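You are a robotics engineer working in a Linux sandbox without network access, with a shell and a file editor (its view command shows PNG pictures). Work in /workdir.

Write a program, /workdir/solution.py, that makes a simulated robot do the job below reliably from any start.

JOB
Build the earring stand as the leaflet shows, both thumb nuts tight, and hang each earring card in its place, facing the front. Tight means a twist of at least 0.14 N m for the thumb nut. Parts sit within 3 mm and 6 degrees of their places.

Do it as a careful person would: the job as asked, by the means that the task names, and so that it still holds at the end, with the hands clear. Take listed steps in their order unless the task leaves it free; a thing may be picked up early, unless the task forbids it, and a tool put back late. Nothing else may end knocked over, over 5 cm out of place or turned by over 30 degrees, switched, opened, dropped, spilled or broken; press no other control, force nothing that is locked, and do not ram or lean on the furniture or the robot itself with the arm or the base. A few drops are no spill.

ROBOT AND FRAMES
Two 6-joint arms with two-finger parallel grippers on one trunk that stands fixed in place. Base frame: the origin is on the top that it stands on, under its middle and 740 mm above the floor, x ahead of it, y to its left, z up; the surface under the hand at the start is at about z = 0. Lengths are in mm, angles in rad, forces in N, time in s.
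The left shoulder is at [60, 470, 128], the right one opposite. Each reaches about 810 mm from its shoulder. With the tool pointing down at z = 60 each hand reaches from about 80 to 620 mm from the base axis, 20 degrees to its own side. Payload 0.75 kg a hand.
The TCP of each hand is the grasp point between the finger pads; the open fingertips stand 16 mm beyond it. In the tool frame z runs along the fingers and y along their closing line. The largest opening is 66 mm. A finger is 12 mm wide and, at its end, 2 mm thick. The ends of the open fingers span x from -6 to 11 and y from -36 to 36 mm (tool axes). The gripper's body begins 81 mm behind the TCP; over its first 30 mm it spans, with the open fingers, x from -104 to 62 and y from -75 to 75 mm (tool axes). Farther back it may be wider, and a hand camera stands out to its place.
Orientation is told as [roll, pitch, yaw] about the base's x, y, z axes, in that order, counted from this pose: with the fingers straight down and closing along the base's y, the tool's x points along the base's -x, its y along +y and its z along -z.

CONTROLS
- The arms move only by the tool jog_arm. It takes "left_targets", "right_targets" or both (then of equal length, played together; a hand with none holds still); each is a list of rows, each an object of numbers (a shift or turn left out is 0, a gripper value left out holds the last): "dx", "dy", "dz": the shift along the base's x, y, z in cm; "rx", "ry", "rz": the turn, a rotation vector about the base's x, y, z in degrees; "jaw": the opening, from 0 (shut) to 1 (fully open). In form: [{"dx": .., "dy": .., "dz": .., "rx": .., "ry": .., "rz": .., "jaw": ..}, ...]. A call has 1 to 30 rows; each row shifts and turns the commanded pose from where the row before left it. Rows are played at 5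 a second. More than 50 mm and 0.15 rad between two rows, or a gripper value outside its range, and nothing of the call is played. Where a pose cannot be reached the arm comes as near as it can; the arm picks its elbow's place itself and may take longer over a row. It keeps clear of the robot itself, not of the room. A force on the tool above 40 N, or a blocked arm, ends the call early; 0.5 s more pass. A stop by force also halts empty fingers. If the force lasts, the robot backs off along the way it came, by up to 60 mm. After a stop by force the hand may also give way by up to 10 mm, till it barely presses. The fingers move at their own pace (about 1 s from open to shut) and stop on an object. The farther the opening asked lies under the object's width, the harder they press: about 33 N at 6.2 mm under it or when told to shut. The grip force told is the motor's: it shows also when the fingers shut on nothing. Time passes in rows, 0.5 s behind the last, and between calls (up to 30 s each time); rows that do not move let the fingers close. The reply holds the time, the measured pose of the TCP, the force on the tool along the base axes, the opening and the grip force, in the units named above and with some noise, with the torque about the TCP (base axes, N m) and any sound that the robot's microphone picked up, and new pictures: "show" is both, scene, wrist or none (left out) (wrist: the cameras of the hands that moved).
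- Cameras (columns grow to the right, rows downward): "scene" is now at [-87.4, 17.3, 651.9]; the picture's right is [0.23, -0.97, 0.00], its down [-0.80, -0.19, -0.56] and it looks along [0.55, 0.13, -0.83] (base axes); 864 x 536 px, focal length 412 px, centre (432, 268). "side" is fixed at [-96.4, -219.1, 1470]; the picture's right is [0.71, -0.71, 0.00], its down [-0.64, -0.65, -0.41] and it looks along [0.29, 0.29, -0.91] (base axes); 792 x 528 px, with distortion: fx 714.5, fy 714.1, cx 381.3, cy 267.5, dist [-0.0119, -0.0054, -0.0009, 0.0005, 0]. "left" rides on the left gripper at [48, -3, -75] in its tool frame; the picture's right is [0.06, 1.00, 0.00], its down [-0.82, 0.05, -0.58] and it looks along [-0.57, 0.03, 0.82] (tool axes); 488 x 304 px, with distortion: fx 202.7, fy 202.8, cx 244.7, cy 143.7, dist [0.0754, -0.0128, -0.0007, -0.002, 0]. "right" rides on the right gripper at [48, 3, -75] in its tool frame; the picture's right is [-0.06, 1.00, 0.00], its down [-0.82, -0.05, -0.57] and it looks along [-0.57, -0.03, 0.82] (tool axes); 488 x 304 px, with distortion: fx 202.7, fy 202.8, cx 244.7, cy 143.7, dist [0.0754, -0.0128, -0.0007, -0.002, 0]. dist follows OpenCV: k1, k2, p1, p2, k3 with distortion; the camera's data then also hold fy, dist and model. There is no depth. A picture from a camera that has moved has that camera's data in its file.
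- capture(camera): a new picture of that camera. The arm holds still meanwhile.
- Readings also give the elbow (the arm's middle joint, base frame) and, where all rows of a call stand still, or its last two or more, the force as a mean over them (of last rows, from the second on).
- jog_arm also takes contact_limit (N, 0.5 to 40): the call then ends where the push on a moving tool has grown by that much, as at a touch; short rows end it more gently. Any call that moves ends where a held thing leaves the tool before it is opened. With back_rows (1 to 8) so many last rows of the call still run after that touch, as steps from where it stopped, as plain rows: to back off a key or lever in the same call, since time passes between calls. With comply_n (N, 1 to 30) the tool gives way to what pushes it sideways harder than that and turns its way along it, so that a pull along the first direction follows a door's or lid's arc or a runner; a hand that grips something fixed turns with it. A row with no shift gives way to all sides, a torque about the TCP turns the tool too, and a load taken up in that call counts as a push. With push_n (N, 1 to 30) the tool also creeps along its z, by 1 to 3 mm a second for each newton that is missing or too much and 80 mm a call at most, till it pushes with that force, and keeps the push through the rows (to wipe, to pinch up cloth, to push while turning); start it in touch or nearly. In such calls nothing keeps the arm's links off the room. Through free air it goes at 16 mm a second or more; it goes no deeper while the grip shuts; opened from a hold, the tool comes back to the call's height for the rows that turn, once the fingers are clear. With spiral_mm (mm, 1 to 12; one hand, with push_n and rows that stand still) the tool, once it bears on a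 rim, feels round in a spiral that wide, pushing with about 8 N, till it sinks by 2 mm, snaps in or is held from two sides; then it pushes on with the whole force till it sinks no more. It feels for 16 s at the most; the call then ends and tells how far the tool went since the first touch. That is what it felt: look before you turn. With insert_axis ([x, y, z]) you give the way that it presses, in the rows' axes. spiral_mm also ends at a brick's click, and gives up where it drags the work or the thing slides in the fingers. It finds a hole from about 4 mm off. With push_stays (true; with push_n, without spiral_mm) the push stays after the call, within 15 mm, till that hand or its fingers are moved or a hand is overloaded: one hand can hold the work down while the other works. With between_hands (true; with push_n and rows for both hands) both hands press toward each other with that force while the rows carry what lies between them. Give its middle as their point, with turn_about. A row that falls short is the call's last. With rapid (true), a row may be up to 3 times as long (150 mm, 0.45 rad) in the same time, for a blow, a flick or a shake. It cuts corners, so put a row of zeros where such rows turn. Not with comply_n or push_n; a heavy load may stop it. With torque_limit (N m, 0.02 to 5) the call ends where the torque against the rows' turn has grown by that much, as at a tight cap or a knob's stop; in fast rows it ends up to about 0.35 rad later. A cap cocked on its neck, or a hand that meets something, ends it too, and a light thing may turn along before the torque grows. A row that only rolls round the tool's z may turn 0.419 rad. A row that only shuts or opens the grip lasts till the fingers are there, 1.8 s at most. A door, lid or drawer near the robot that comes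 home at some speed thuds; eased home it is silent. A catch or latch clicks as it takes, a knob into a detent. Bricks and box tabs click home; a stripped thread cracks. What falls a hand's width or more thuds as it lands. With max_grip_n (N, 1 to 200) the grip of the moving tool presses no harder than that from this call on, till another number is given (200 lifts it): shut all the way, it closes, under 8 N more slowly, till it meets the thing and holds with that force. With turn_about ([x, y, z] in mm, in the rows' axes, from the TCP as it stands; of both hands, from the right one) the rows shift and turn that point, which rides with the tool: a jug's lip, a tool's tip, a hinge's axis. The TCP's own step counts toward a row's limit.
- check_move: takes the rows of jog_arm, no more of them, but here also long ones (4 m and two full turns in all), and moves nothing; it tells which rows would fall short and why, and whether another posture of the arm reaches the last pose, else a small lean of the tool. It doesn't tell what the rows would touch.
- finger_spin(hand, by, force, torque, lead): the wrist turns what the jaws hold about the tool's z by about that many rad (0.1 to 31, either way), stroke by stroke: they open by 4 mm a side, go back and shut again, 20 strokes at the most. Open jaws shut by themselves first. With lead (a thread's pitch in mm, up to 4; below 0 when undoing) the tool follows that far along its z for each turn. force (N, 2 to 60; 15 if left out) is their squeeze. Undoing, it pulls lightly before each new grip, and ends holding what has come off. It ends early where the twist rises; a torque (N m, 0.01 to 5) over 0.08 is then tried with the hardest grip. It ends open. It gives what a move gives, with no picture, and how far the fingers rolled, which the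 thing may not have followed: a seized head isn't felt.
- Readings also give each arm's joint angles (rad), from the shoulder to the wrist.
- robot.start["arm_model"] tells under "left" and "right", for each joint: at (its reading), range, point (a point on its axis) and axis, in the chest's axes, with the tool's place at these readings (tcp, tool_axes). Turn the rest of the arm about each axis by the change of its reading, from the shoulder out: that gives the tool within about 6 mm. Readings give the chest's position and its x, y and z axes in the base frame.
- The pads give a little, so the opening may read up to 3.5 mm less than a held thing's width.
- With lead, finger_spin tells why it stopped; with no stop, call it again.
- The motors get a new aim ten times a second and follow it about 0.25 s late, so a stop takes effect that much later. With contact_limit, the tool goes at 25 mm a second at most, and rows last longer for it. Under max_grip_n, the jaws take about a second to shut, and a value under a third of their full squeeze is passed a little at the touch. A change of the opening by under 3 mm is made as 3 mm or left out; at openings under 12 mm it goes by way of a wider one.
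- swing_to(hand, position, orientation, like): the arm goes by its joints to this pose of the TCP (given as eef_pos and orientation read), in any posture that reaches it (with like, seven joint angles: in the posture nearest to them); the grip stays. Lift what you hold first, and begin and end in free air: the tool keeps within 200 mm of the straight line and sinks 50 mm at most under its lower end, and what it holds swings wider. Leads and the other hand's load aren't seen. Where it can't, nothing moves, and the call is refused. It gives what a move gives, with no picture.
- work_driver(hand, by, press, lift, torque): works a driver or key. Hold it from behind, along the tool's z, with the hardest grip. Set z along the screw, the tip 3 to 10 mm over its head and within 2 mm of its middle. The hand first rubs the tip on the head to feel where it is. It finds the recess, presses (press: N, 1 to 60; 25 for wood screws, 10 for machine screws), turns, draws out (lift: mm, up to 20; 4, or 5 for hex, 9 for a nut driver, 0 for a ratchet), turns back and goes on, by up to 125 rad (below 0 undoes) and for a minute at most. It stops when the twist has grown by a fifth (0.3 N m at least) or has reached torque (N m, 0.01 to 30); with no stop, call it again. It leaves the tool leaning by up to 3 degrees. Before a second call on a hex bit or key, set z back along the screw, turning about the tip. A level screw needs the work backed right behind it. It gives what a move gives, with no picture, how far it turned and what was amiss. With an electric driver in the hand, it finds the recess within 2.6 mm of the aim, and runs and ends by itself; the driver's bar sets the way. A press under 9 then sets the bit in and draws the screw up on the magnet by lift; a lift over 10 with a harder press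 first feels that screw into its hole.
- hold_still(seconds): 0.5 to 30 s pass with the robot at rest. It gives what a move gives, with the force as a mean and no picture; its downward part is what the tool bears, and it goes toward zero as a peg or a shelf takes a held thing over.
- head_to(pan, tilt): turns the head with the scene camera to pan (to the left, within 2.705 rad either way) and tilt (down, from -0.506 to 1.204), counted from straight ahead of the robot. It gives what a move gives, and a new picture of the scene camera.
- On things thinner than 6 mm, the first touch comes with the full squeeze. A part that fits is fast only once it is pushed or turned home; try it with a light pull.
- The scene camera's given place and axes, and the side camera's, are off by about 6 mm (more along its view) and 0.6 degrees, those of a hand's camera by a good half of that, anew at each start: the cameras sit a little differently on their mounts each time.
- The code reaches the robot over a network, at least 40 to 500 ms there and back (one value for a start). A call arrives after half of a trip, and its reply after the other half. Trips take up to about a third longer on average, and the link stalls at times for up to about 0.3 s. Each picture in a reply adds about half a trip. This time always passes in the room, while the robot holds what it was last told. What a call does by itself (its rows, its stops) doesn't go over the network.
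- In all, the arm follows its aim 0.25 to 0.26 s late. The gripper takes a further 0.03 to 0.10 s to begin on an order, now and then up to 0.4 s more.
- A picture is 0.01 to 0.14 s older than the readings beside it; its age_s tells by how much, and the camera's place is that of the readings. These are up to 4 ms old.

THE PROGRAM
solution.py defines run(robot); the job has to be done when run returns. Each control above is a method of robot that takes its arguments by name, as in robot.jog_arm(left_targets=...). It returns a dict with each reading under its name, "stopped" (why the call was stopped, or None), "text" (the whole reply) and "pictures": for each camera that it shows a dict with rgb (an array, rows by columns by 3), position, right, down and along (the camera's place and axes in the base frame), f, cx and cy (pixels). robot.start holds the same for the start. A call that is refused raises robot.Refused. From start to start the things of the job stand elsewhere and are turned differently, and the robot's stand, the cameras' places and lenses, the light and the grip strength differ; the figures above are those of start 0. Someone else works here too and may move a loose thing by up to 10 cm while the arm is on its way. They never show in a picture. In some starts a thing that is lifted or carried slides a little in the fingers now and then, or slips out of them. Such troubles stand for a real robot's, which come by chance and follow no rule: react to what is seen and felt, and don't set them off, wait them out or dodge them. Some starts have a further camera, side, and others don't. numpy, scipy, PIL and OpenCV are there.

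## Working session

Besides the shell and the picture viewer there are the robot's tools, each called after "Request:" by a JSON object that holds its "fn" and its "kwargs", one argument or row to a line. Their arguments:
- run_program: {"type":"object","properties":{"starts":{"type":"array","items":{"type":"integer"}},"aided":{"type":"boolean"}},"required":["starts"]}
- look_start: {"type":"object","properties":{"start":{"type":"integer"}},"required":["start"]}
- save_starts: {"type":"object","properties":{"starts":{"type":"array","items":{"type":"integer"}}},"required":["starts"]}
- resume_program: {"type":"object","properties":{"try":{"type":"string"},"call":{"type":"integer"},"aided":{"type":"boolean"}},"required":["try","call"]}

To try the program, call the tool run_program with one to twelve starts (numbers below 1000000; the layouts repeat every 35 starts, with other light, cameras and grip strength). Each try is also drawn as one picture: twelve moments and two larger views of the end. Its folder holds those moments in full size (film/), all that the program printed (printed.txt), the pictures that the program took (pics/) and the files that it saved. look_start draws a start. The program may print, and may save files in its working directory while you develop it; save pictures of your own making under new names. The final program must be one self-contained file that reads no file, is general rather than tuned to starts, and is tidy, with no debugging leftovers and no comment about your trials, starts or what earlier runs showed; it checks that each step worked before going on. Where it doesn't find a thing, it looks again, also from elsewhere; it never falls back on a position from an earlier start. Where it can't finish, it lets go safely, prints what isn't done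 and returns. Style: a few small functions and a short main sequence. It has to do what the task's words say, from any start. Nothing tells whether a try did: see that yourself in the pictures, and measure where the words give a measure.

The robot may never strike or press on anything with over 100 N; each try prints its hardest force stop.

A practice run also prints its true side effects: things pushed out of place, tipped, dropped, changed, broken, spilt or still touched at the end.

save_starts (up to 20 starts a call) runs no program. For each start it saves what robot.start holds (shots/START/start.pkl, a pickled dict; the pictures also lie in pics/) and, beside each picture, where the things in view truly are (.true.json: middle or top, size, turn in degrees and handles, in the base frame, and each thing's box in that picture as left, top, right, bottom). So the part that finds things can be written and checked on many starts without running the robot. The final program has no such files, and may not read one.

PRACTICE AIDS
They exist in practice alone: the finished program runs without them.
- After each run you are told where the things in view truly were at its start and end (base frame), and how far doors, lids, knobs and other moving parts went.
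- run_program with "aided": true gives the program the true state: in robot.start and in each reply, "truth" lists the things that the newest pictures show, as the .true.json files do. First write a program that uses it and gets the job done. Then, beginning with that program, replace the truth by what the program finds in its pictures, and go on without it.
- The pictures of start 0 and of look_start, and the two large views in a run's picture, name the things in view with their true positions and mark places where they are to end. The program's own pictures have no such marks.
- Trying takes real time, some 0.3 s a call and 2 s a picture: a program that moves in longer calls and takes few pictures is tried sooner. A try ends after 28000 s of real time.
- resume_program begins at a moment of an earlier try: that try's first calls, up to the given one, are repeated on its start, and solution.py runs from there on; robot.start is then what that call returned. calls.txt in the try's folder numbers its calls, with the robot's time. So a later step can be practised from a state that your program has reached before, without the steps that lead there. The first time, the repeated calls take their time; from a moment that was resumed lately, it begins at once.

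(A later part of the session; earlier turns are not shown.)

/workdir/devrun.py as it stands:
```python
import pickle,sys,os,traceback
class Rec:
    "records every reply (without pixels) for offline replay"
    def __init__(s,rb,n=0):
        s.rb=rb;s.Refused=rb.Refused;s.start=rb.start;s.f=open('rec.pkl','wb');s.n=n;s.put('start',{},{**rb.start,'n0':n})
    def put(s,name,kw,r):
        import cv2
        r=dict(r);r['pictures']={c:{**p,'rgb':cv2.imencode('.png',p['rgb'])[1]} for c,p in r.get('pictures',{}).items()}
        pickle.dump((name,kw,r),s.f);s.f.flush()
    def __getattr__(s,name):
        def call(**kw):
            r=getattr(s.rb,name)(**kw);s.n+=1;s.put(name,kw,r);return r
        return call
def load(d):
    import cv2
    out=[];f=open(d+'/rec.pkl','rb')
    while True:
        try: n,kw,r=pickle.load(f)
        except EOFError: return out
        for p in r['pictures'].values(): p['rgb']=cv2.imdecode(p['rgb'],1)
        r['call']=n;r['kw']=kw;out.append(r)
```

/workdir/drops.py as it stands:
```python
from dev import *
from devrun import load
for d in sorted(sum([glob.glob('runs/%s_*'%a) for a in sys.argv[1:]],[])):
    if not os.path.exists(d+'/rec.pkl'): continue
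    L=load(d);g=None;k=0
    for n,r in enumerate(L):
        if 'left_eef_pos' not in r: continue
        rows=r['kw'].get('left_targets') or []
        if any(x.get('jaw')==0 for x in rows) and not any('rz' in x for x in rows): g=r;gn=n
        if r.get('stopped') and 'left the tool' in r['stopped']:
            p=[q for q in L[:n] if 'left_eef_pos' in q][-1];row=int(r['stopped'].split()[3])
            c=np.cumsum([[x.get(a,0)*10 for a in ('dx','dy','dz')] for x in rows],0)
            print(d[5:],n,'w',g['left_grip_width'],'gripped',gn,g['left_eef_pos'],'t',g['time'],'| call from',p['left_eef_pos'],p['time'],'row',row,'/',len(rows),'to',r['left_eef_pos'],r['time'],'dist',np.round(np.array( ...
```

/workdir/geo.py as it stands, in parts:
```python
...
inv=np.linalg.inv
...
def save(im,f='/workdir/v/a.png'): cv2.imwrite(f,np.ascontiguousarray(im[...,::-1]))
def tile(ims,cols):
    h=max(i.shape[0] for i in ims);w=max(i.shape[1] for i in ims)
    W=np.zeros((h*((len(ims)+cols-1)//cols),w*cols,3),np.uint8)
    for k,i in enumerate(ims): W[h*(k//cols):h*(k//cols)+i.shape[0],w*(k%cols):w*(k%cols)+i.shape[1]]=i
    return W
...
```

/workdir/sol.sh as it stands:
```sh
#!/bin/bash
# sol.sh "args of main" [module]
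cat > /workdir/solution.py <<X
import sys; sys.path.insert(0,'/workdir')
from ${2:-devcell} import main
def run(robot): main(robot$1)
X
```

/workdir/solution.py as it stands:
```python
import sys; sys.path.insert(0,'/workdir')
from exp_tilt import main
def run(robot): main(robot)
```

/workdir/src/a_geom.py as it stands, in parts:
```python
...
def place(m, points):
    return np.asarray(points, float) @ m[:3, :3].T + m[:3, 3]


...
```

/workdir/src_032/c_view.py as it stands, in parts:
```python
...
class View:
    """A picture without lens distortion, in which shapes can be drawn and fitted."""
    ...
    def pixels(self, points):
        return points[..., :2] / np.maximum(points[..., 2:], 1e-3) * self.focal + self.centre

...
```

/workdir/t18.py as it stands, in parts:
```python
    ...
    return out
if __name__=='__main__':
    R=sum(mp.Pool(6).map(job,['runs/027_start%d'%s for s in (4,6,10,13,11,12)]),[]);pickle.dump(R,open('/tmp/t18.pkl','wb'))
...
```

View /workdir/v/a.png

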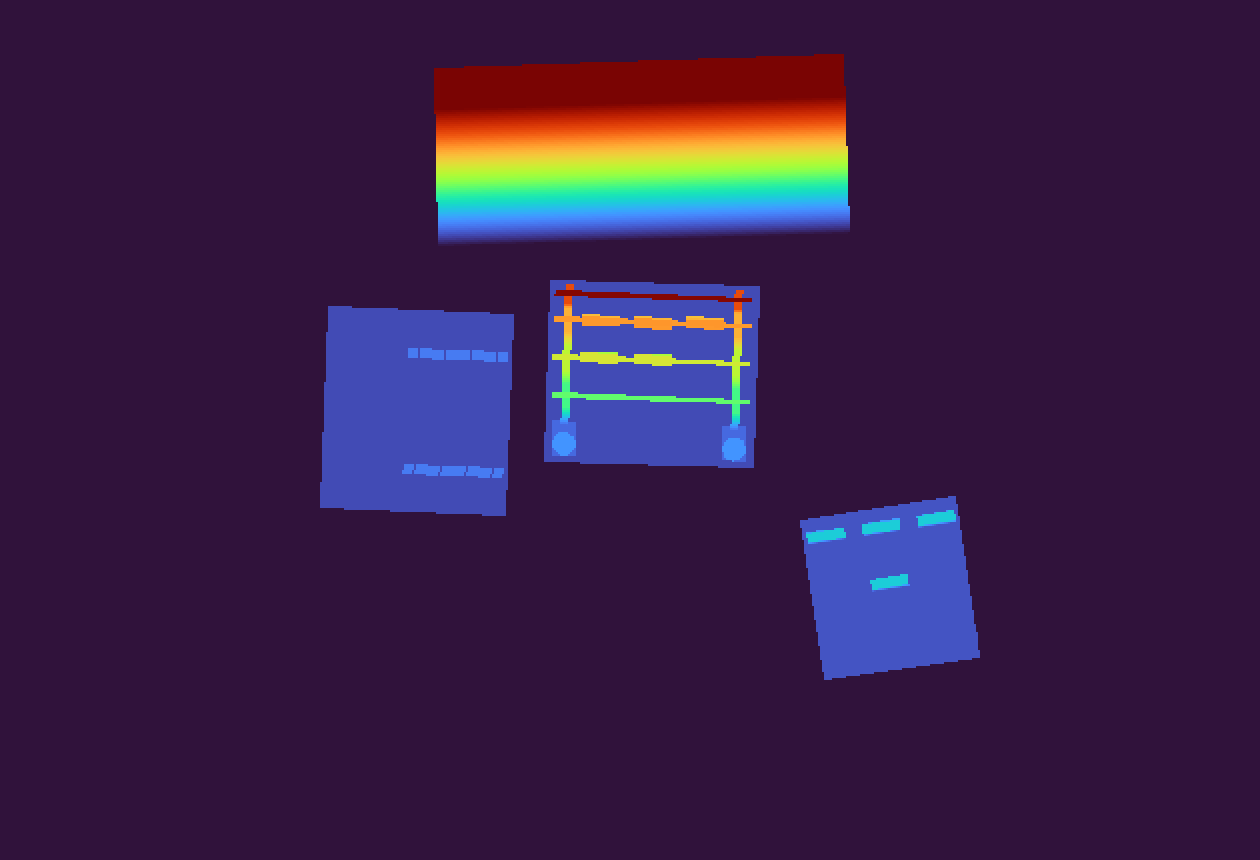

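```bash
cd /workdir; python3 drops.py 026 027 031 032 | cut -c1-230; ./sol.sh ",True" dropset
```

```text
026_start2 392 w 1.9 gripped 390 [312.7, 384.4, 49.6] t 792.3 | call from [312.3, 383.8, 69.3] 793.9 row 6 / 12 to [241.2, 283.0, 114.6] 795.8 dist [ -72. -101.   65.]
027_start1 30 w 5.0 gripped 28 [367.7, 494.1, 75.8] t 64.1 | call from [366.5, 494.4, 102.2] 65.8 row 6 / 11 to [370.5, 383.7, 155.6] 67.8 dist [   3. -110.   80.]
027_start10 387 w 1.8 gripped 385 [248.2, 346.8, 50.0] t 727.3 | call from [247.9, 346.9, 70.8] 728.8 row 9 / 9 to [295.8, 203.1, 118.6] 731.3 dist [  48. -144.   69.]
027_start10 513 w 7.0 gripped 511 [132.7, -101.6, 71.6] t 960.2 | call from [132.5, -101.4, 92.0] 962.3 row 11 / 26 to [249.0, 30.8, 162.1] 965.2 dist [116. 132.  90.]
027_start4 409 w 1.9 gripped 407 [301.1, 411.7, 49.5] t 835.7 | call from [300.9, 411.9, 70.7] 837.3 row 4 / 20 to [312.4, 400.7, 101.4] 838.9 dist [ 11. -11.  52.]
031_start1 599 w 7.0 gripped 592 [229.8, 1.6, 62.7] t 1122.0 | call from [192.2, 647.7, 272.4] 1135.5 row 20 / 21 to [386.6, 182.6, 130.7] 1146.1 dist [157. 181.  68.]
031_start2 564 w 7.0 gripped 562 [262.9, -86.9, 69.5] t 1120.7 | call from [262.8, -86.8, 89.5] 1122.8 row 8 / 25 to [241.8, -8.7, 134.3] 1125.7 dist [-21.  78.  65.]
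031_start4 29 w 5.1 gripped 27 [322.4, 513.1, 73.1] t 72.4 | call from [321.5, 512.8, 98.1] 74.2 row 5 / 12 to [329.6, 456.5, 151.7] 76.2 dist [  7. -57.  79.]
031_start9 188 w 20.4 gripped 186 [284.4, -65.5, 24.3] t 368.9 | call from [284.9, -65.0, 46.0] 370.6 row 17 / 30 to [285.5, 82.1, 72.8] 375.1 dist [  1. 148.  48.]
032_start12 29 w 4.9 gripped 27 [270.2, 572.9, 75.1] t 64.4 | call from [270.3, 573.3, 100.1] 66.2 row 4 / 15 to [280.9, 526.9, 151.3] 67.8 dist [ 11. -46.  76.]
032_start7 296 w 7.0 gripped 274 [456.0, -25.9, 68.0] t 521.0 | call from [200.7, 650.4, 271.1] 559.9 row 15 / 21 to [350.9, 271.1, 189.8] 568.7 dist [-105.  297.  122.]
032_start9 296 w 6.7 gripped 295 [452.4, -25.0, 74.2] t 583.0 | call from [452.4, -25.0, 74.2] 583.0 row 6 / 6 to [452.3, -24.1, 99.2] 585.1 dist [-0.  1. 25.]
```

Request:
{"fn": "run_program", "kwargs": {
  "starts": [16,17,18,19,20,21,22,23,24,25,26,27],
  "aided": true
}}

```text
start 16: the program ran to its end; ended at 230 s after 91 calls; force stops 0; side effects: none; picture: runs/034_start16/film.png
truly, at the start (base frame, mm): earring stand base middle [389.0, 194.0, 18.0], turned 17.0 degrees; stepped side middle [363.0, 514.0, 84.0], turned -92.0 degrees; stepped side middle [362.0, 474.0, 84.0], turned -92.0 degrees; card rail middle [351.0, 360.0, 32.0], turned -2.0 degrees; card rail middle [351.0, 386.0, 32.0], turned -2.0 degrees; card rail middle [352.0, 412.0, 32.0], turned -2.0 degrees; stall sign middle [353.0, 438.0, 45.0], turned -2.0 degrees; earring card middle [416.0, -39.0, 31.0], turned -96.0 degrees; earring card middle [366.0, 23.0, 31.0], turned -96.0 degrees; earring card middle [465.0, -101.0, 31.0], turned -96.0 degrees; earring card middle [354.0, -88.0, 31.0], turned -96.0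 degrees; earring card middle [422.0, 17.0, 31.0], turned -96.0 degrees; earring card middle [472.0, -45.0, 31.0], turned -96.0 degrees; earring card middle [410.0, -95.0, 31.0], turned -96.0 degrees; earring card middle [360.0, -33.0, 31.0], turned -96.0 degrees; earring card middle [478.0, 11.0, 31.0], turned -96.0 degrees
truly, at the end (base frame, mm): earring stand base middle [389.0, 194.0, 18.0], turned 17.0 degrees; stepped side middle [264.0, 309.0, 37.0], turned -118.0 degrees; stepped side middle [470.0, 221.0, 84.0], turned 17.0 degrees; card rail middle [347.0, 363.0, 36.0], turned 0.0 degrees; card rail middle [351.0, 386.0, 32.0], turned -2.0 degrees; card rail middle [352.0, 412.0, 32.0], turned -2.0 degrees; stall sign middle [353.0, 438.0, 45.0], turned -2.0 degrees; earring card middle [416.0, -39.0, 31.0], turned -96.0 degrees; earring card middle [366.0, 23.0, 31.0], turned -96.0 degrees; earring card middle [465.0, -101.0, 31.0], turned -96.0 degrees; earring card middle [354.0, -88.0, 31.0], turned -96.0 degrees; earring card middle [422.0, 17.0, 31.0], turned -96.0 degrees; earring card middle [472.0, -45.0, 31.0], turned -96.0 degrees; earring card middle [410.0, -95.0, 31.0], turned -96.0 degrees; earring card middle [360.0, -33.0, 31.0], turned -96.0 degrees; earring card middle [478.0, 11.0, 31.0], turned -96.0 degrees
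[]

start 17: the program ran to its end; ended at 442 s after 190 calls; force stops 0; side effects: none; picture: runs/034_start17/film.png
truly, at the start (base frame, mm): earring stand base middle [354.0, 229.0, 18.0], turned -91.0 degrees; stepped side middle [285.0, 542.0, 84.0], turned -95.0 degrees; stepped side middle [281.0, 502.0, 84.0], turned -95.0 degrees; card rail middle [263.0, 389.0, 32.0], turned -5.0 degrees; card rail middle [266.0, 415.0, 32.0], turned -5.0 degrees; card rail middle [268.0, 441.0, 32.0], turned -5.0 degrees; stall sign middle [270.0, 467.0, 45.0], turned -5.0 degrees; earring card middle [381.0, 5.0, 31.0], turned -91.0 degrees; earring card middle [326.0, 63.0, 31.0], turned -91.0 degrees; earring card middle [436.0, -52.0, 31.0], turned -91.0 degrees; earring card middle [324.0, -49.0, 31.0], turned -91.0 degrees; earring card middle [382.0, 61.0, 31.0], turned -91.0 degrees; earring card middle [437.0, 4.0, 31.0], turned -91.0 degrees; earring card middle [380.0, -51.0, 31.0], turned -91.0 degrees; earring card middle [325.0, 7.0, 31.0], turned -91.0 degrees; earring card middle [438.0, 60.0, 31.0], turned -91.0 degrees
truly, at the end (base frame, mm): earring stand base middle [354.0, 229.0, 18.0], turned -91.0 degrees; stepped side middle [357.0, 314.0, 84.0], turned -90.0 degrees; stepped side middle [355.0, 144.0, 84.0], turned -90.0 degrees; card rail middle [264.0, 390.0, 32.0], turned -5.0 degrees; card rail middle [266.0, 415.0, 36.0], turned -7.0 degrees; card rail middle [305.0, 345.0, 2.0], turned 1.0 degrees; stall sign middle [270.0, 468.0, 45.0], turned -5.0 degrees; earring card middle [381.0, 5.0, 31.0], turned -91.0 degrees; earring card middle [326.0, 63.0, 31.0], turned -91.0 degrees; earring card middle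 [436.0, -52.0, 31.0], turned -91.0 degrees; earring card middle [324.0, -49.0, 31.0], turned -91.0 degrees; earring card middle [382.0, 61.0, 31.0], turned -91.0 degrees; earring card middle [437.0, 4.0, 31.0], turned -91.0 degrees; earring card middle [380.0, -51.0, 31.0], turned -91.0 degrees; earring card middle [325.0, 7.0, 31.0], turned -91.0 degrees; earring card middle [438.0, 60.0, 31.0], turned -91.0 degrees
[]

start 18: the program ran to its end; ended at 765 s after 349 calls; force stops 0; side effects: none; picture: runs/034_start18/film.png
truly, at the start (base frame, mm): earring stand base middle [423.0, 195.0, 18.0], turned -90.0 degrees; stepped side middle [354.0, 512.0, 84.0], turned -96.0 degrees; stepped side middle [350.0, 473.0, 84.0], turned -96.0 degrees; card rail middle [330.0, 360.0, 32.0], turned -6.0 degrees; card rail middle [332.0, 386.0, 32.0], turned -6.0 degrees; card rail middle [335.0, 412.0, 32.0], turned -6.0 degrees; stall sign middle [338.0, 438.0, 45.0], turned -6.0 degrees; earring card middle [438.0, -47.0, 31.0], turned -90.0 degrees; earring card middle [382.0, 9.0, 31.0], turned -90.0 degrees; earring card middle [495.0, -102.0, 31.0], turned -90.0 degrees; earring card middle [383.0, -103.0, 31.0], turned -90.0 degrees; earring card middle [438.0, 9.0, 31.0], turned -90.0 degrees; earring card middle [494.0, -46.0, 31.0], turned -90.0 degrees; earring card middle [439.0, -103.0, 31.0], turned -90.0 degrees; earring card middle [382.0, -47.0, 31.0], turned -90.0 degrees; earring card middle [494.0, 10.0, 31.0], turned -90.0 degrees
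truly, at the end (base frame, mm): earring stand base middle [423.0, 195.0, 18.0], turned -90.0 degrees; stepped side middle [425.0, 280.0, 84.0], turned -90.0 degrees; stepped side middle [426.0, 110.0, 84.0], turned -89.0 degrees; card rail middle [340.0, 326.0, 2.0], turned -6.0 degrees; card rail middle [438.0, 195.0, 102.0], turned -90.0 degrees; card rail middle [476.0, 196.0, 130.0], turned -90.0 degrees; stall sign middle [342.0, 402.0, 32.0], turned -2.0 degrees; earring card middle [293.0, 167.0, 3.0], turned -105.0 degrees; earring card middle [475.0, 247.0, 117.0], turned -89.0 degrees; earring card middle [257.0, -74.0, 31.0], turned -99.0 degrees; earring card middle [379.0, 237.0, 41.0], turned 78.0 degrees; earring card middle [438.0, 194.0, 89.0], turned -90.0 degrees; earring card middle [438.0, 143.0, 89.0], turned -90.0 degrees; earring card middle [477.0, 144.0, 117.0], turned -90.0 degrees; earring card middle [181.0, 2.0, 21.0], turned -100.0 degrees; earring card middle [275.0, 31.0, 31.0], turned -99.0 degrees
[]

start 19: the program ran to its end; ended at 773 s after 377 calls; force stops 0; side effects: es card02 is still touched; picture: runs/034_start19/film.png
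truly, at the start (base frame, mm): earring stand base middle [367.0, 173.0, 18.0], turned -180.0 degrees; stepped side middle [424.0, 464.0, 84.0], turned -94.0 degrees; stepped side middle [421.0, 424.0, 84.0], turned -94.0 degrees; card rail middle [405.0, 311.0, 32.0], turned -4.0 degrees; card rail middle [407.0, 336.0, 32.0], turned -4.0 degrees; card rail middle [409.0, 362.0, 32.0], turned -4.0 degrees; stall sign middle [411.0, 388.0, 45.0], turned -4.0 degrees; earring card middle [419.0, -29.0, 31.0], turned -101.0 degrees; earring card middle [375.0, 37.0, 31.0], turned -101.0 degrees; earring card middle [463.0, -94.0, 31.0], turned -101.0 degrees; earring card middle [353.0, -73.0, 31.0], turned -101.0 degrees; earring card middle [430.0, 26.0, 31.0], turned -101.0 degrees; earring card middle [474.0, -39.0, 31.0], turned -101.0 degrees; earring card middle [408.0, -84.0, 31.0], turned -101.0 degrees; earring card middle [364.0, -18.0, 31.0], turned -101.0 degrees; earring card middle [485.0, 15.0, 31.0], turned -101.0 degrees
truly, at the end (base frame, mm): earring stand base middle [368.0, 172.0, 18.0], turned -180.0 degrees; stepped side middle [452.0, 170.0, 84.0], turned -180.0 degrees; stepped side middle [282.0, 169.0, 84.0], turned -180.0 degrees; card rail middle [367.0, 196.0, 74.0], turned 0.0 degrees; card rail middle [368.0, 158.0, 102.0], turned 0.0 degrees; card rail middle [368.0, 119.0, 130.0], turned 0.0 degrees; stall sign middle [368.0, 94.0, 171.0], turned 0.0 degrees; earring card middle [416.0, 196.0, 61.0], turned -180.0 degrees; earring card middle [227.0, 75.0, 3.0], turned -42.0 degrees; earring card middle [230.0, 646.0, 257.0], turned -178.0 degrees; earring card middle [125.0, -94.0, 31.0], turned -95.0 degrees; earring card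 middle [367.0, 158.0, 89.0], turned -180.0 degrees; earring card middle [339.0, -92.0, 5.0], turned -178.0 degrees; earring card middle [339.0, 69.0, 12.0], turned 147.0 degrees; earring card middle [314.0, 13.0, 3.0], turned 13.0 degrees; earring card middle [365.0, 195.0, 61.0], turned -180.0 degrees
['12 a move was cut short: sto', '17 the pink card does not go', '17 the pink card does not go']

start 20: the program ran to its end; ended at 198 s after 86 calls; force stops 0; side effects: es side0 on the floor; picture: runs/034_start20/film.png
truly, at the start (base frame, mm): earring stand base middle [345.0, 184.0, 18.0], turned -86.0 degrees; stepped side middle [283.0, 501.0, 84.0], turned -78.0 degrees; stepped side middle [291.0, 461.0, 84.0], turned -78.0 degrees; card rail middle [306.0, 348.0, 32.0], turned 12.0 degrees; card rail middle [301.0, 374.0, 32.0], turned 12.0 degrees; card rail middle [296.0, 399.0, 32.0], turned 12.0 degrees; stall sign middle [290.0, 425.0, 45.0], turned 12.0 degrees; earring card middle [415.0, -37.0, 31.0], turned -94.0 degrees; earring card middle [363.0, 23.0, 31.0], turned -94.0 degrees; earring card middle [468.0, -96.0, 31.0], turned -94.0 degrees; earring card middle [356.0, -89.0, 31.0], turned -94.0 degrees; earring card middle [419.0, 19.0, 31.0], turned -94.0 degrees; earring card middle [471.0, -40.0, 31.0], turned -94.0 degrees; earring card middle [412.0, -93.0, 31.0], turned -94.0 degrees; earring card middle [359.0, -33.0, 31.0], turned -94.0 degrees; earring card middle [475.0, 16.0, 31.0], turned -94.0 degrees
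truly, at the end (base frame, mm): earring stand base middle [345.0, 184.0, 18.0], turned -86.0 degrees; stepped side middle [-141.0, 848.0, -732.0], turned -113.0 degrees; stepped side middle [353.0, 99.0, 84.0], turned -86.0 degrees; card rail middle [306.0, 348.0, 32.0], turned 12.0 degrees; card rail middle [300.0, 374.0, 32.0], turned 12.0 degrees; card rail middle [295.0, 399.0, 32.0], turned 12.0 degrees; stall sign middle [290.0, 425.0, 45.0], turned 12.0 degrees; earring card middle [415.0, -37.0, 31.0], turned -94.0 degrees; earring card middle [363.0, 23.0, 31.0], turned -94.0 degrees; earring card middle [468.0, -96.0, 31.0], turned -94.0 degrees; earring card middle [356.0, -89.0, 31.0], turned -94.0 degrees; earring card middle [419.0, 19.0, 31.0], turned -94.0 degrees; earring card middle [471.0, -40.0, 31.0], turned -94.0 degrees; earring card middle [412.0, -93.0, 31.0], turned -94.0 degrees; earring card middle [359.0, -33.0, 31.0], turned -94.0 degrees; earring card middle [475.0, 16.0, 31.0], turned -94.0 degrees
[]

start 21: the program ran to its end; ended at 427 s after 191 calls; force stops 0; side effects: none; picture: runs/034_start21/film.png
truly, at the start (base frame, mm): earring stand base middle [279.0, 196.0, 18.0], turned -171.0 degrees; stepped side middle [294.0, 501.0, 84.0], turned -86.0 degrees; stepped side middle [296.0, 462.0, 84.0], turned -86.0 degrees; card rail middle [296.0, 347.0, 32.0], turned 4.0 degrees; card rail middle [295.0, 373.0, 32.0], turned 4.0 degrees; card rail middle [293.0, 399.0, 32.0], turned 4.0 degrees; stall sign middle [291.0, 425.0, 45.0], turned 4.0 degrees; earring card middle [413.0, -10.0, 31.0], turned -92.0 degrees; earring card middle [358.0, 47.0, 31.0], turned -92.0 degrees; earring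 card middle [467.0, -68.0, 31.0], turned -92.0 degrees; earring card middle [355.0, -65.0, 31.0], turned -92.0 degrees; earring card middle [414.0, 46.0, 31.0], turned -92.0 degrees; earring card middle [469.0, -12.0, 31.0], turned -92.0 degrees; earring card middle [411.0, -66.0, 31.0], turned -92.0 degrees; earring card middle [357.0, -9.0, 31.0], turned -92.0 degrees; earring card middle [470.0, 44.0, 31.0], turned -92.0 degrees
truly, at the end (base frame, mm): earring stand base middle [279.0, 196.0, 18.0], turned -171.0 degrees; stepped side middle [363.0, 207.0, 84.0], turned -171.0 degrees; stepped side middle [195.0, 180.0, 84.0], turned -171.0 degrees; card rail middle [281.0, 315.0, 10.0], turned 6.0 degrees; card rail middle [295.0, 373.0, 32.0], turned 4.0 degrees; card rail middle [275.0, 297.0, 10.0], turned 6.0 degrees; stall sign middle [281.0, 189.0, 18.0], turned -53.0 degrees; earring card middle [413.0, -10.0, 31.0], turned -92.0 degrees; earring card middle [358.0, 47.0, 31.0], turned -92.0 degrees; earring card middle [467.0, -68.0, 31.0], turned -92.0 degrees; earring card middle [355.0, -65.0, 31.0], turned -92.0 degrees; earring card middle [414.0, 46.0, 31.0], turned -92.0 degrees; earring card middle [469.0, -12.0, 31.0], turned -92.0 degrees; earring card middle [411.0, -66.0, 31.0], turned -92.0 degrees; earring card middle [357.0, -9.0, 31.0], turned -92.0 degrees; earring card middle [470.0, 44.0, 31.0], turned -92.0 degrees
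[]

start 22: the program ran to its end; ended at 766 s after 333 calls; force stops 0; side effects: none; picture: runs/034_start22/film.png
truly, at the start (base frame, mm): earring stand base middle [375.0, 192.0, 18.0], turned -97.0 degrees; stepped side middle [398.0, 501.0, 84.0], turned -89.0 degrees; stepped side middle [399.0, 461.0, 84.0], turned -89.0 degrees; card rail middle [392.0, 347.0, 32.0], turned 1.0 degrees; card rail middle [392.0, 373.0, 32.0], turned 1.0 degrees; card rail middle [391.0, 399.0, 32.0], turned 1.0 degrees; stall sign middle [391.0, 425.0, 45.0], turned 1.0 degrees; earring card middle [408.0, -33.0, 31.0], turned -94.0 degrees; earring card middle [356.0, 27.0, 31.0], turned -94.0 degrees; earring card middle [460.0, -93.0, 31.0], turned -94.0 degrees; earring card middle [348.0, -85.0, 31.0], turned -94.0 degrees; earring card middle [412.0, 23.0, 31.0], turned -94.0 degrees; earring card middle [464.0, -37.0, 31.0], turned -94.0 degrees; earring card middle [404.0, -89.0, 31.0], turned -94.0 degrees; earring card middle [352.0, -29.0, 31.0], turned -94.0 degrees; earring card middle [468.0, 19.0, 31.0], turned -94.0 degrees
truly, at the end (base frame, mm): earring stand base middle [375.0, 192.0, 18.0], turned -97.0 degrees; stepped side middle [388.0, 276.0, 84.0], turned -97.0 degrees; stepped side middle [368.0, 107.0, 84.0], turned -97.0 degrees; card rail middle [352.0, 195.0, 74.0], turned 83.0 degrees; card rail middle [392.0, 372.0, 32.0], turned 1.0 degrees; card rail middle [428.0, 186.0, 130.0], turned -97.0 degrees; stall sign middle [403.0, 375.0, 43.0], turned -13.0 degrees; earring card middle [357.0, 246.0, 61.0], turned -97.0 degrees; earring card middle [433.0, 237.0, 117.0], turned -97.0 degrees; earring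 card middle [298.0, -41.0, 12.0], turned -71.0 degrees; earring card middle [139.0, -63.0, 31.0], turned -96.0 degrees; earring card middle [207.0, 43.0, 31.0], turned -96.0 degrees; earring card middle [256.0, -17.0, 31.0], turned -96.0 degrees; earring card middle [306.0, 14.0, 3.0], turned -95.0 degrees; earring card middle [427.0, 185.0, 117.0], turned -97.0 degrees; earring card middle [351.0, 195.0, 61.0], turned -97.0 degrees
[]

start 23: the program ran to its end; ended at 831 s after 280 calls; force stops 1, the hardest at 45 N; side effects: es cards is still touched; picture: runs/034_start23/film.png
truly, at the start (base frame, mm): earring stand base middle [343.0, 199.0, 18.0], turned 174.0 degrees; stepped side middle [305.0, 521.0, 84.0], turned -92.0 degrees; stepped side middle [304.0, 481.0, 84.0], turned -92.0 degrees; card rail middle [292.0, 368.0, 32.0], turned -2.0 degrees; card rail middle [293.0, 394.0, 32.0], turned -2.0 degrees; card rail middle [294.0, 420.0, 32.0], turned -2.0 degrees; stall sign middle [295.0, 446.0, 45.0], turned -2.0 degrees; earring card middle [386.0, -20.0, 31.0], turned -83.0 degrees; earring card middle [323.0, 29.0, 31.0], turned -83.0 degrees; earring card middle [448.0, -69.0, 31.0], turned -83.0 degrees; earring card middle [337.0, -83.0, 31.0], turned -83.0 degrees; earring card middle [379.0, 35.0, 31.0], turned -83.0 degrees; earring card middle [441.0, -13.0, 31.0], turned -83.0 degrees; earring card middle [393.0, -76.0, 31.0], turned -83.0 degrees; earring card middle [330.0, -27.0, 31.0], turned -83.0 degrees; earring card middle [435.0, 42.0, 31.0], turned -83.0 degrees
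truly, at the end (base frame, mm): earring stand base middle [358.0, 212.0, 18.0], turned 174.0 degrees; stepped side middle [452.0, 204.0, 91.0], turned 171.0 degrees; stepped side middle [290.0, 263.0, 99.0], turned 172.0 degrees; card rail middle [373.0, 254.0, 89.0], turned -17.0 degrees; card rail middle [372.0, 217.0, 116.0], turned -16.0 degrees; card rail middle [371.0, 178.0, 143.0], turned -14.0 degrees; stall sign middle [487.0, 210.0, 18.0], turned -90.0 degrees; earring card middle [266.0, 421.0, 76.0], turned -130.0 degrees; earring card middle [239.0, 87.0, 5.0], turned -13.0 degrees; earring card middle [337.0, 384.0, 40.0], turned 159.0 degrees; earring card middle [236.0, 365.0, 90.0], turned -79.0 degrees; earring card middle [252.0, 464.0, 85.0], turned -129.0 degrees; earring card middle [321.0, 434.0, 57.0], turned -137.0 degrees; earring card middle [319.0, 352.0, 36.0], turned -62.0 degrees; earring card middle [299.0, 84.0, 3.0], turned 94.0 degrees; earring card middle [301.0, 482.0, 67.0], turned -135.0 degrees
['10 a move was cut short: sto', '10 the stand is not where it', '11 the tray is not where it ', '11 the tray is not where it ', '13 the tray is not where it ', '13 the tray is not where it ', '14 the tray is not where it ', '14 the tray is not where it ', '15 the tray is not where it ', '15 the tray is not where it ', '16 the tray is not where it ', '16 the tray is not where it ', '17 the tray is not where it ', '17 the tray is not where it ']

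start 24: the program ran to its end; ended at 222 s after 89 calls; force stops 0; side effects: none; picture: runs/034_start24/film.png
truly, at the start (base frame, mm): earring stand base middle [363.0, 248.0, 18.0], turned -97.0 degrees; stepped side middle [312.0, 566.0, 84.0], turned -92.0 degrees; stepped side middle [310.0, 526.0, 84.0], turned -92.0 degrees; card rail middle [297.0, 413.0, 32.0], turned -2.0 degrees; card rail middle [298.0, 439.0, 32.0], turned -2.0 degrees; card rail middle [300.0, 465.0, 32.0], turned -2.0 degrees; stall sign middle [301.0, 491.0, 45.0], turned -2.0 degrees; earring card middle [381.0, 25.0, 31.0], turned -86.0 degrees; earring card middle [321.0, 77.0, 31.0], turned -86.0 degrees; earring card middle [441.0, -27.0, 31.0], turned -86.0 degrees; earring card middle [329.0, -35.0, 31.0], turned -86.0 degrees; earring card middle [377.0, 81.0, 31.0], turned -86.0 degrees; earring card middle [437.0, 28.0, 31.0], turned -86.0 degrees; earring card middle [385.0, -31.0, 31.0], turned -86.0 degrees; earring card middle [325.0, 21.0, 31.0], turned -86.0 degrees; earring card middle [433.0, 84.0, 31.0], turned -86.0 degrees
truly, at the end (base frame, mm): earring stand base middle [363.0, 248.0, 18.0], turned -97.0 degrees; stepped side middle [405.0, 398.0, 38.0], turned -175.0 degrees; stepped side middle [354.0, 163.0, 84.0], turned -97.0 degrees; card rail middle [298.0, 411.0, 39.0], turned -1.0 degrees; card rail middle [302.0, 440.0, 42.0], turned -4.0 degrees; card rail middle [299.0, 469.0, 36.0], turned 2.0 degrees; stall sign middle [300.0, 491.0, 45.0], turned -2.0 degrees; earring card middle [381.0, 25.0, 31.0], turned -86.0 degrees; earring card middle [321.0, 77.0, 31.0], turned -86.0 degrees; earring card middle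 [441.0, -27.0, 31.0], turned -86.0 degrees; earring card middle [329.0, -35.0, 31.0], turned -86.0 degrees; earring card middle [377.0, 81.0, 31.0], turned -86.0 degrees; earring card middle [437.0, 28.0, 31.0], turned -86.0 degrees; earring card middle [385.0, -31.0, 31.0], turned -86.0 degrees; earring card middle [325.0, 21.0, 31.0], turned -86.0 degrees; earring card middle [433.0, 84.0, 31.0], turned -86.0 degrees
['2 a move was cut short: sto']

start 25: the program ran to its end; ended at 410 s after 193 calls; force stops 0; side effects: none; picture: runs/034_start25/film.png
truly, at the start (base frame, mm): earring stand base middle [384.0, 249.0, 18.0], turned -74.0 degrees; stepped side middle [326.0, 562.0, 84.0], turned -89.0 degrees; stepped side middle [327.0, 522.0, 84.0], turned -89.0 degrees; card rail middle [322.0, 408.0, 32.0], turned 1.0 degrees; card rail middle [321.0, 434.0, 32.0], turned 1.0 degrees; card rail middle [321.0, 460.0, 32.0], turned 1.0 degrees; stall sign middle [320.0, 486.0, 45.0], turned 1.0 degrees; earring card middle [424.0, -2.0, 31.0], turned -87.0 degrees; earring card middle [365.0, 51.0, 31.0], turned -87.0 degrees; earring card middle [482.0, -56.0, 31.0], turned -87.0 degrees; earring card middle [370.0, -61.0, 31.0], turned -87.0 degrees; earring card middle [421.0, 54.0, 31.0], turned -87.0 degrees; earring card middle [479.0, 0.0, 31.0], turned -87.0 degrees; earring card middle [426.0, -58.0, 31.0], turned -87.0 degrees; earring card middle [368.0, -5.0, 31.0], turned -87.0 degrees; earring card middle [477.0, 56.0, 31.0], turned -87.0 degrees
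truly, at the end (base frame, mm): earring stand base middle [384.0, 249.0, 18.0], turned -74.0 degrees; stepped side middle [363.0, 328.0, 84.0], turned -74.0 degrees; stepped side middle [410.0, 168.0, 84.0], turned -74.0 degrees; card rail middle [323.0, 408.0, 32.0], turned 1.0 degrees; card rail middle [359.0, 426.0, 32.0], turned 4.0 degrees; card rail middle [364.0, 393.0, 82.0], turned -57.0 degrees; stall sign middle [329.0, 460.0, 36.0], turned 8.0 degrees; earring card middle [424.0, -2.0, 31.0], turned -87.0 degrees; earring card middle [365.0, 51.0, 31.0], turned -87.0 degrees; earring card middle [482.0, -56.0, 31.0], turned -87.0 degrees; earring card middle [370.0, -61.0, 31.0], turned -87.0 degrees; earring card middle [421.0, 54.0, 31.0], turned -87.0 degrees; earring card middle [479.0, 0.0, 31.0], turned -87.0 degrees; earring card middle [426.0, -58.0, 31.0], turned -87.0 degrees; earring card middle [368.0, -5.0, 31.0], turned -87.0 degrees; earring card middle [477.0, 56.0, 31.0], turned -87.0 degrees
[]

start 26: the program ran to its end; ended at 607 s after 300 calls; force stops 0; side effects: none; picture: runs/034_start26/film.png
truly, at the start (base frame, mm): earring stand base middle [381.0, 183.0, 18.0], turned -89.0 degrees; stepped side middle [384.0, 498.0, 84.0], turned -86.0 degrees; stepped side middle [387.0, 458.0, 84.0], turned -86.0 degrees; card rail middle [388.0, 343.0, 32.0], turned 4.0 degrees; card rail middle [386.0, 369.0, 32.0], turned 4.0 degrees; card rail middle [384.0, 395.0, 32.0], turned 4.0 degrees; stall sign middle [382.0, 421.0, 45.0], turned 4.0 degrees; earring card middle [405.0, -49.0, 31.0], turned -92.0 degrees; earring card middle [351.0, 9.0, 31.0], turned -92.0 degrees; earring card middle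 [459.0, -107.0, 31.0], turned -92.0 degrees; earring card middle [347.0, -103.0, 31.0], turned -92.0 degrees; earring card middle [407.0, 7.0, 31.0], turned -92.0 degrees; earring card middle [461.0, -51.0, 31.0], turned -92.0 degrees; earring card middle [403.0, -105.0, 31.0], turned -92.0 degrees; earring card middle [349.0, -47.0, 31.0], turned -92.0 degrees; earring card middle [463.0, 5.0, 31.0], turned -92.0 degrees
truly, at the end (base frame, mm): earring stand base middle [381.0, 183.0, 18.0], turned -89.0 degrees; stepped side middle [381.0, 268.0, 84.0], turned -88.0 degrees; stepped side middle [385.0, 98.0, 84.0], turned -88.0 degrees; card rail middle [358.0, 182.0, 74.0], turned -89.0 degrees; card rail middle [395.0, 183.0, 102.0], turned -88.0 degrees; card rail middle [398.0, 356.0, 40.0], turned -16.0 degrees; stall sign middle [382.0, 421.0, 45.0], turned 4.0 degrees; earring card middle [341.0, 181.0, 19.0], turned -90.0 degrees; earring card middle [148.0, 53.0, 31.0], turned -96.0 degrees; earring card middle [359.0, 139.0, 61.0], turned -89.0 degrees; earring card middle [171.0, 5.0, 23.0], turned -91.0 degrees; earring card middle [204.0, 30.0, 31.0], turned -94.0 degrees; earring card middle [396.0, 131.0, 89.0], turned -88.0 degrees; earring card middle [194.0, -81.0, 31.0], turned -94.0 degrees; earring card middle [143.0, -22.0, 31.0], turned -94.0 degrees; earring card middle [357.0, 198.0, 61.0], turned -87.0 degrees
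[]

start 27: the program ran to its end; ended at 803 s after 363 calls; force stops 0; side effects: none; picture: runs/034_start27/film.png
truly, at the start (base frame, mm): earring stand base middle [215.0, 179.0, 18.0], turned -4.0 degrees; stepped side middle [382.0, 498.0, 84.0], turned -74.0 degrees; stepped side middle [393.0, 459.0, 84.0], turned -74.0 degrees; card rail middle [416.0, 347.0, 32.0], turned 16.0 degrees; card rail middle [409.0, 373.0, 32.0], turned 16.0 degrees; card rail middle [402.0, 398.0, 32.0], turned 16.0 degrees; stall sign middle [395.0, 423.0, 45.0], turned 16.0 degrees; earring card middle [405.0, -16.0, 31.0], turned -92.0 degrees; earring card middle [351.0, 42.0, 31.0], turned -92.0 degrees; earring card middle [459.0, -74.0, 31.0], turned -92.0 degrees; earring card middle [347.0, -70.0, 31.0], turned -92.0 degrees; earring card middle [407.0, 40.0, 31.0], turned -92.0 degrees; earring card middle [461.0, -18.0, 31.0], turned -92.0 degrees; earring card middle [403.0, -72.0, 31.0], turned -92.0 degrees; earring card middle [349.0, -14.0, 31.0], turned -92.0 degrees; earring card middle [463.0, 38.0, 31.0], turned -92.0 degrees
truly, at the end (base frame, mm): earring stand base middle [215.0, 179.0, 18.0], turned -4.0 degrees; stepped side middle [130.0, 187.0, 84.0], turned -4.0 degrees; stepped side middle [300.0, 176.0, 84.0], turned -4.0 degrees; card rail middle [214.0, 155.0, 74.0], turned -4.0 degrees; card rail middle [216.0, 193.0, 102.0], turned -4.0 degrees; card rail middle [219.0, 232.0, 130.0], turned -4.0 degrees; stall sign middle [220.0, 259.0, 171.0], turned -4.0 degrees; earring card middle [163.0, 158.0, 61.0], turned -4.0 degrees; earring card middle [135.0, 59.0, 31.0], turned -82.0 degrees; earring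 card middle [243.0, 120.0, 19.0], turned -17.0 degrees; earring card middle [177.0, -39.0, 21.0], turned -73.0 degrees; earring card middle [217.0, 193.0, 89.0], turned -4.0 degrees; earring card middle [268.0, 189.0, 89.0], turned -4.0 degrees; earring card middle [263.0, 202.0, 19.0], turned -72.0 degrees; earring card middle [220.0, 231.0, 117.0], turned -4.0 degrees; earring card middle [247.0, 52.0, 31.0], turned -82.0 degrees
[]
```

```bash
cd /workdir; cat > dropview.py <<'E'
from dev import *
def drops(pat='034_*',names=None):
    for f in sorted(glob.glob('/workdir/runs/%s/drop_*.pkl'%pat),key=lambda f:(f.split('/')[-2],int(f.split('_')[-1][:-4]))):
        D=pickle.load(open(f,'rb'));D['id']=f.split('/')[-2].replace('_start',':')[1:]+'@'+f.split('_')[-1][:-4]
        if not names or D['name'] in names: yield D
def crop(v,p,mm,size=250):
    q=place(inv(v.pose),p);u=v.pixels(q);r=int(mm*v.focal[0]/max(q[2],50))
    im=cv2.getRectSubPix(v.rgb,(r,r),tuple(u.astype(float).tolist()))
    if v.size[0]==488: im=im[::-1,::-1]
    return cv2.resize(np.clip(im*1.15,0,255).astype(np.uint8),(size,size),interpolation=cv2.INTER_CUBIC)
def mkview(x):
    v=View(x['pic']);v.pose=x['cam'];return v
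if __name__=='__main__':
    ims=[]
    for D in drops(sys.argv[1],sys.argv[3:]):
        t=D['truth']
        if not t: continue
        V=[mkview(x) for x in (D['near'] or D['far'])]
        im=crop(V[len(V)//2],np.array(t['centre']),float(sys.argv[2]),300);cv2.putText(im,'%s %s t%d'%(D['id'],D['name'],t['tilt']),(3,15),0,.5,(255,0,0),2);ims.append(im)
    save(tile(ims,5));print(len(ims))
E
grep -h DROP runs/034_*/log.txt | wc -l; python3 dropview.py '03[24]_*' 260 side rail sign
```

```text
60
22
```

View /workdir/v/a.png

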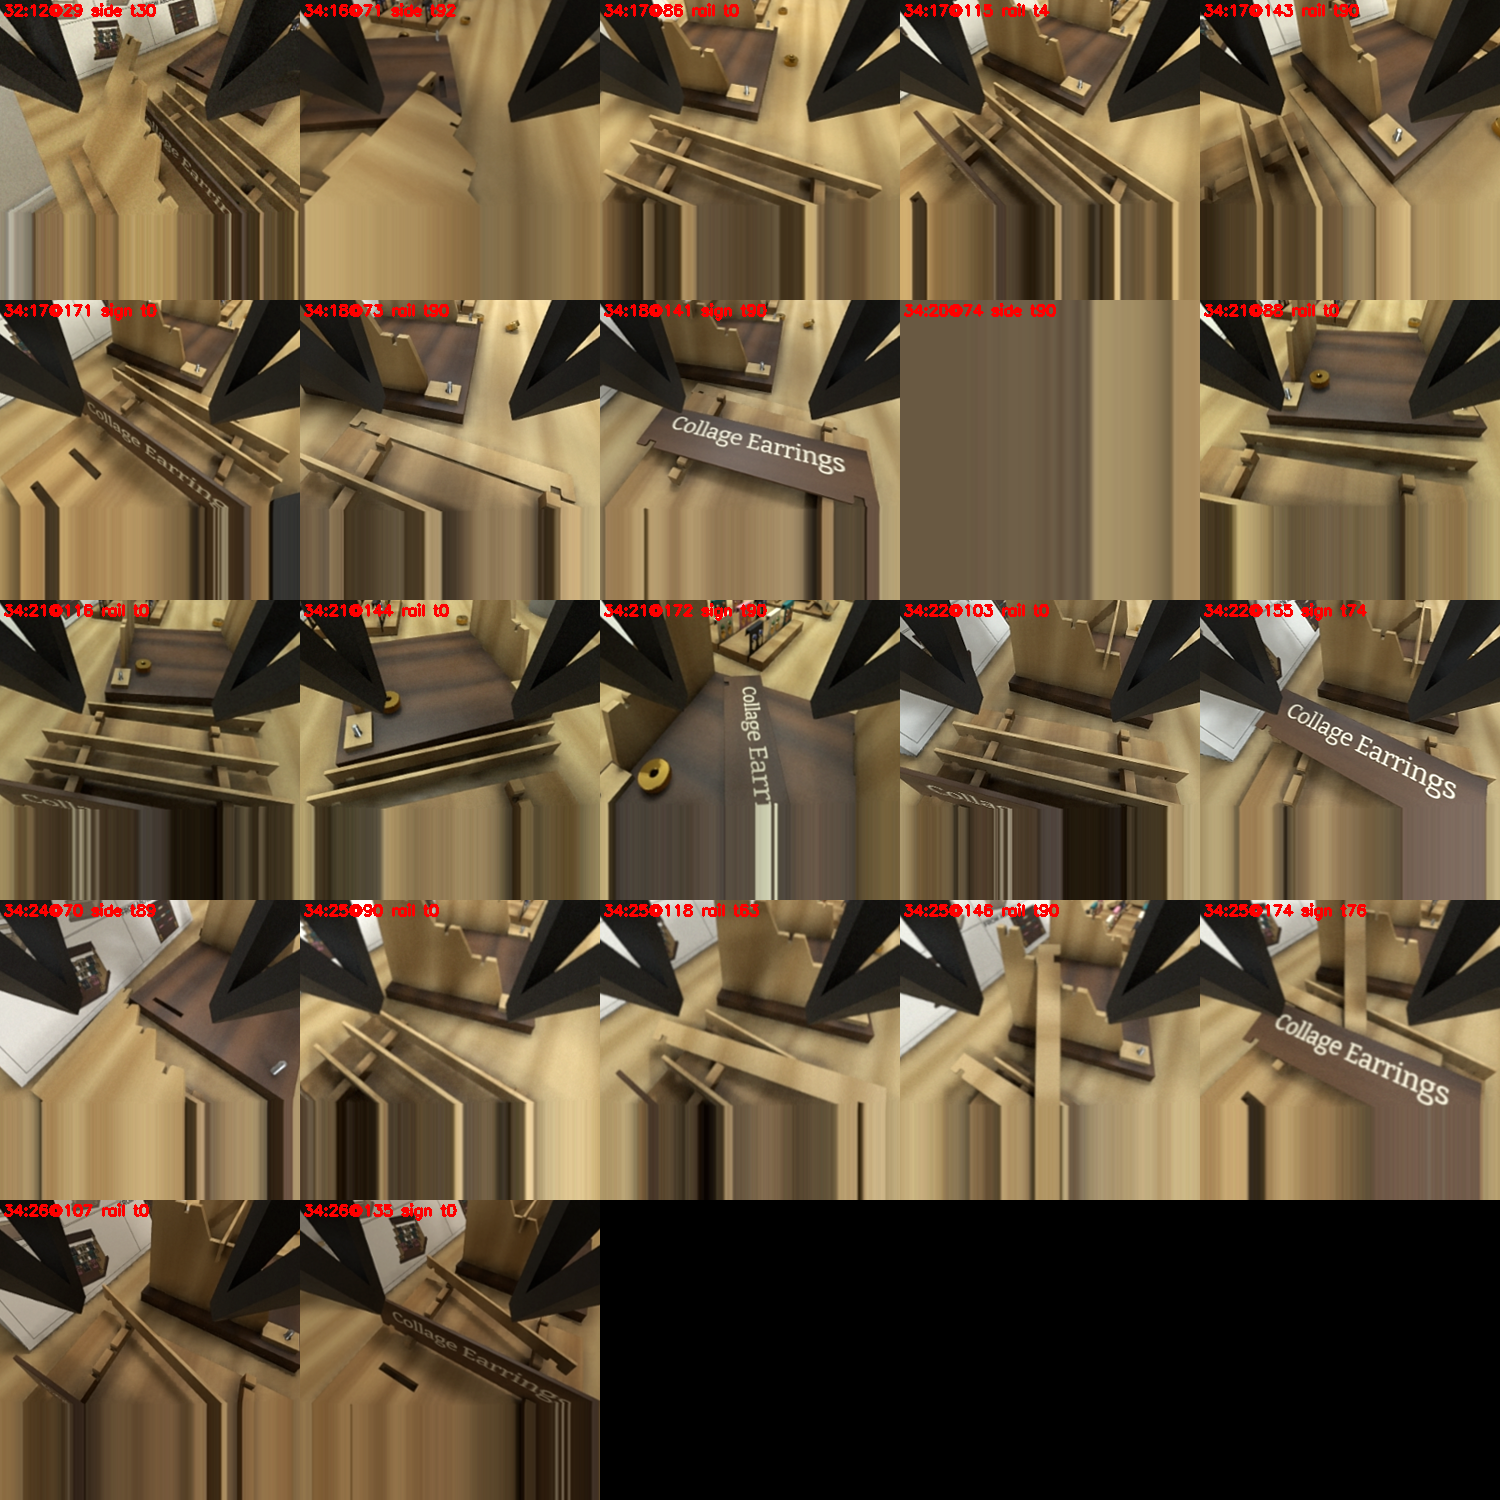

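```bash
cd /workdir; python3 dropview.py '03[24]_*' 110 black cream teal pink; grep -h "DROP nut" runs/034_*/log.txt | wc -l;  grep DROP runs/034_*/log.txt | grep -v "nut\|rail\|sign" | cut -c15-120
```

```text
23
18
16/log.txt:71 DROP side False ([264.0, 309.0, 37.0], 92, [11.0, 62.0])
18/log.txt:206 DROP cream False ([181.0, 2.0, 21.0], 80, [11.0, 32.0])
18/log.txt:255 DROP teal False ([379.0, 237.0, 41.0], 180, [16.0, 66.0])
18/log.txt:330 DROP pink False ([293.0, 167.0, 3.0], 80, [-7.0, 14.0])
19/log.txt:161 DROP black False ([227.0, 75.0, 3.0], 80, [-7.0, 14.0])
19/log.txt:180 DROP cream False ([279.0, 41.0, 16.0], 124, [-2.0, 35.0])
19/log.txt:206 DROP black False ([327.0, 69.0, 12.0], 102, [-1.0, 25.0])
19/log.txt:225 DROP teal True ([125.0, -94.0, 31.0], 4, [5.0, 56.0])
19/log.txt:267 DROP teal False ([339.0, -92.0, 5.0], 85, [-3.0, 13.0])
20/log.txt:74 DROP side False ([-141.0, 848.0, -732.0], 90, [-748.0, -716.0])
22/log.txt:224 DROP black False ([306.0, 14.0, 3.0], 80, [-7.0, 14.0])
22/log.txt:253 DROP teal False ([256.0, -18.0, 31.0], 4, [5.0, 56.0])
22/log.txt:314 DROP pink False ([298.0, -41.0, 12.0], 106, [-1.0, 25.0])
23/log.txt:159 DROP black False ([240.0, 87.0, 5.0], 85, [-3.0, 13.0])
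23/log.txt:205 DROP cream False ([295.0, 502.0, 64.0], 53, [35.0, 93.0])
24/log.txt:70 DROP side False ([405.0, 398.0, 38.0], 89, [-7.0, 84.0])
26/log.txt:172 DROP teal False ([172.0, 5.0, 23.0], 85, [15.0, 31.0])
26/log.txt:198 DROP cream False ([204.0, 30.0, 31.0], 4, [5.0, 56.0])
26/log.txt:240 DROP pink False ([341.0, 181.0, 19.0], 80, [9.0, 30.0])
27/log.txt:164 DROP black False ([124.0, 51.0, 31.0], 2, [6.0, 56.0])
27/log.txt:208 DROP black False ([263.0, 202.0, 19.0], 80, [9.0, 30.0])
27/log.txt:228 DROP teal False ([153.0, -53.0, 21.0], 80, [11.0, 32.0])
27/log.txt:318 DROP black False ([237.0, 29.0, 31.0], 4, [6.0, 56.0])
27/log.txt:344 DROP pink False ([243.0, 120.0, 19.0], 80, [9.0, 30.0])
```

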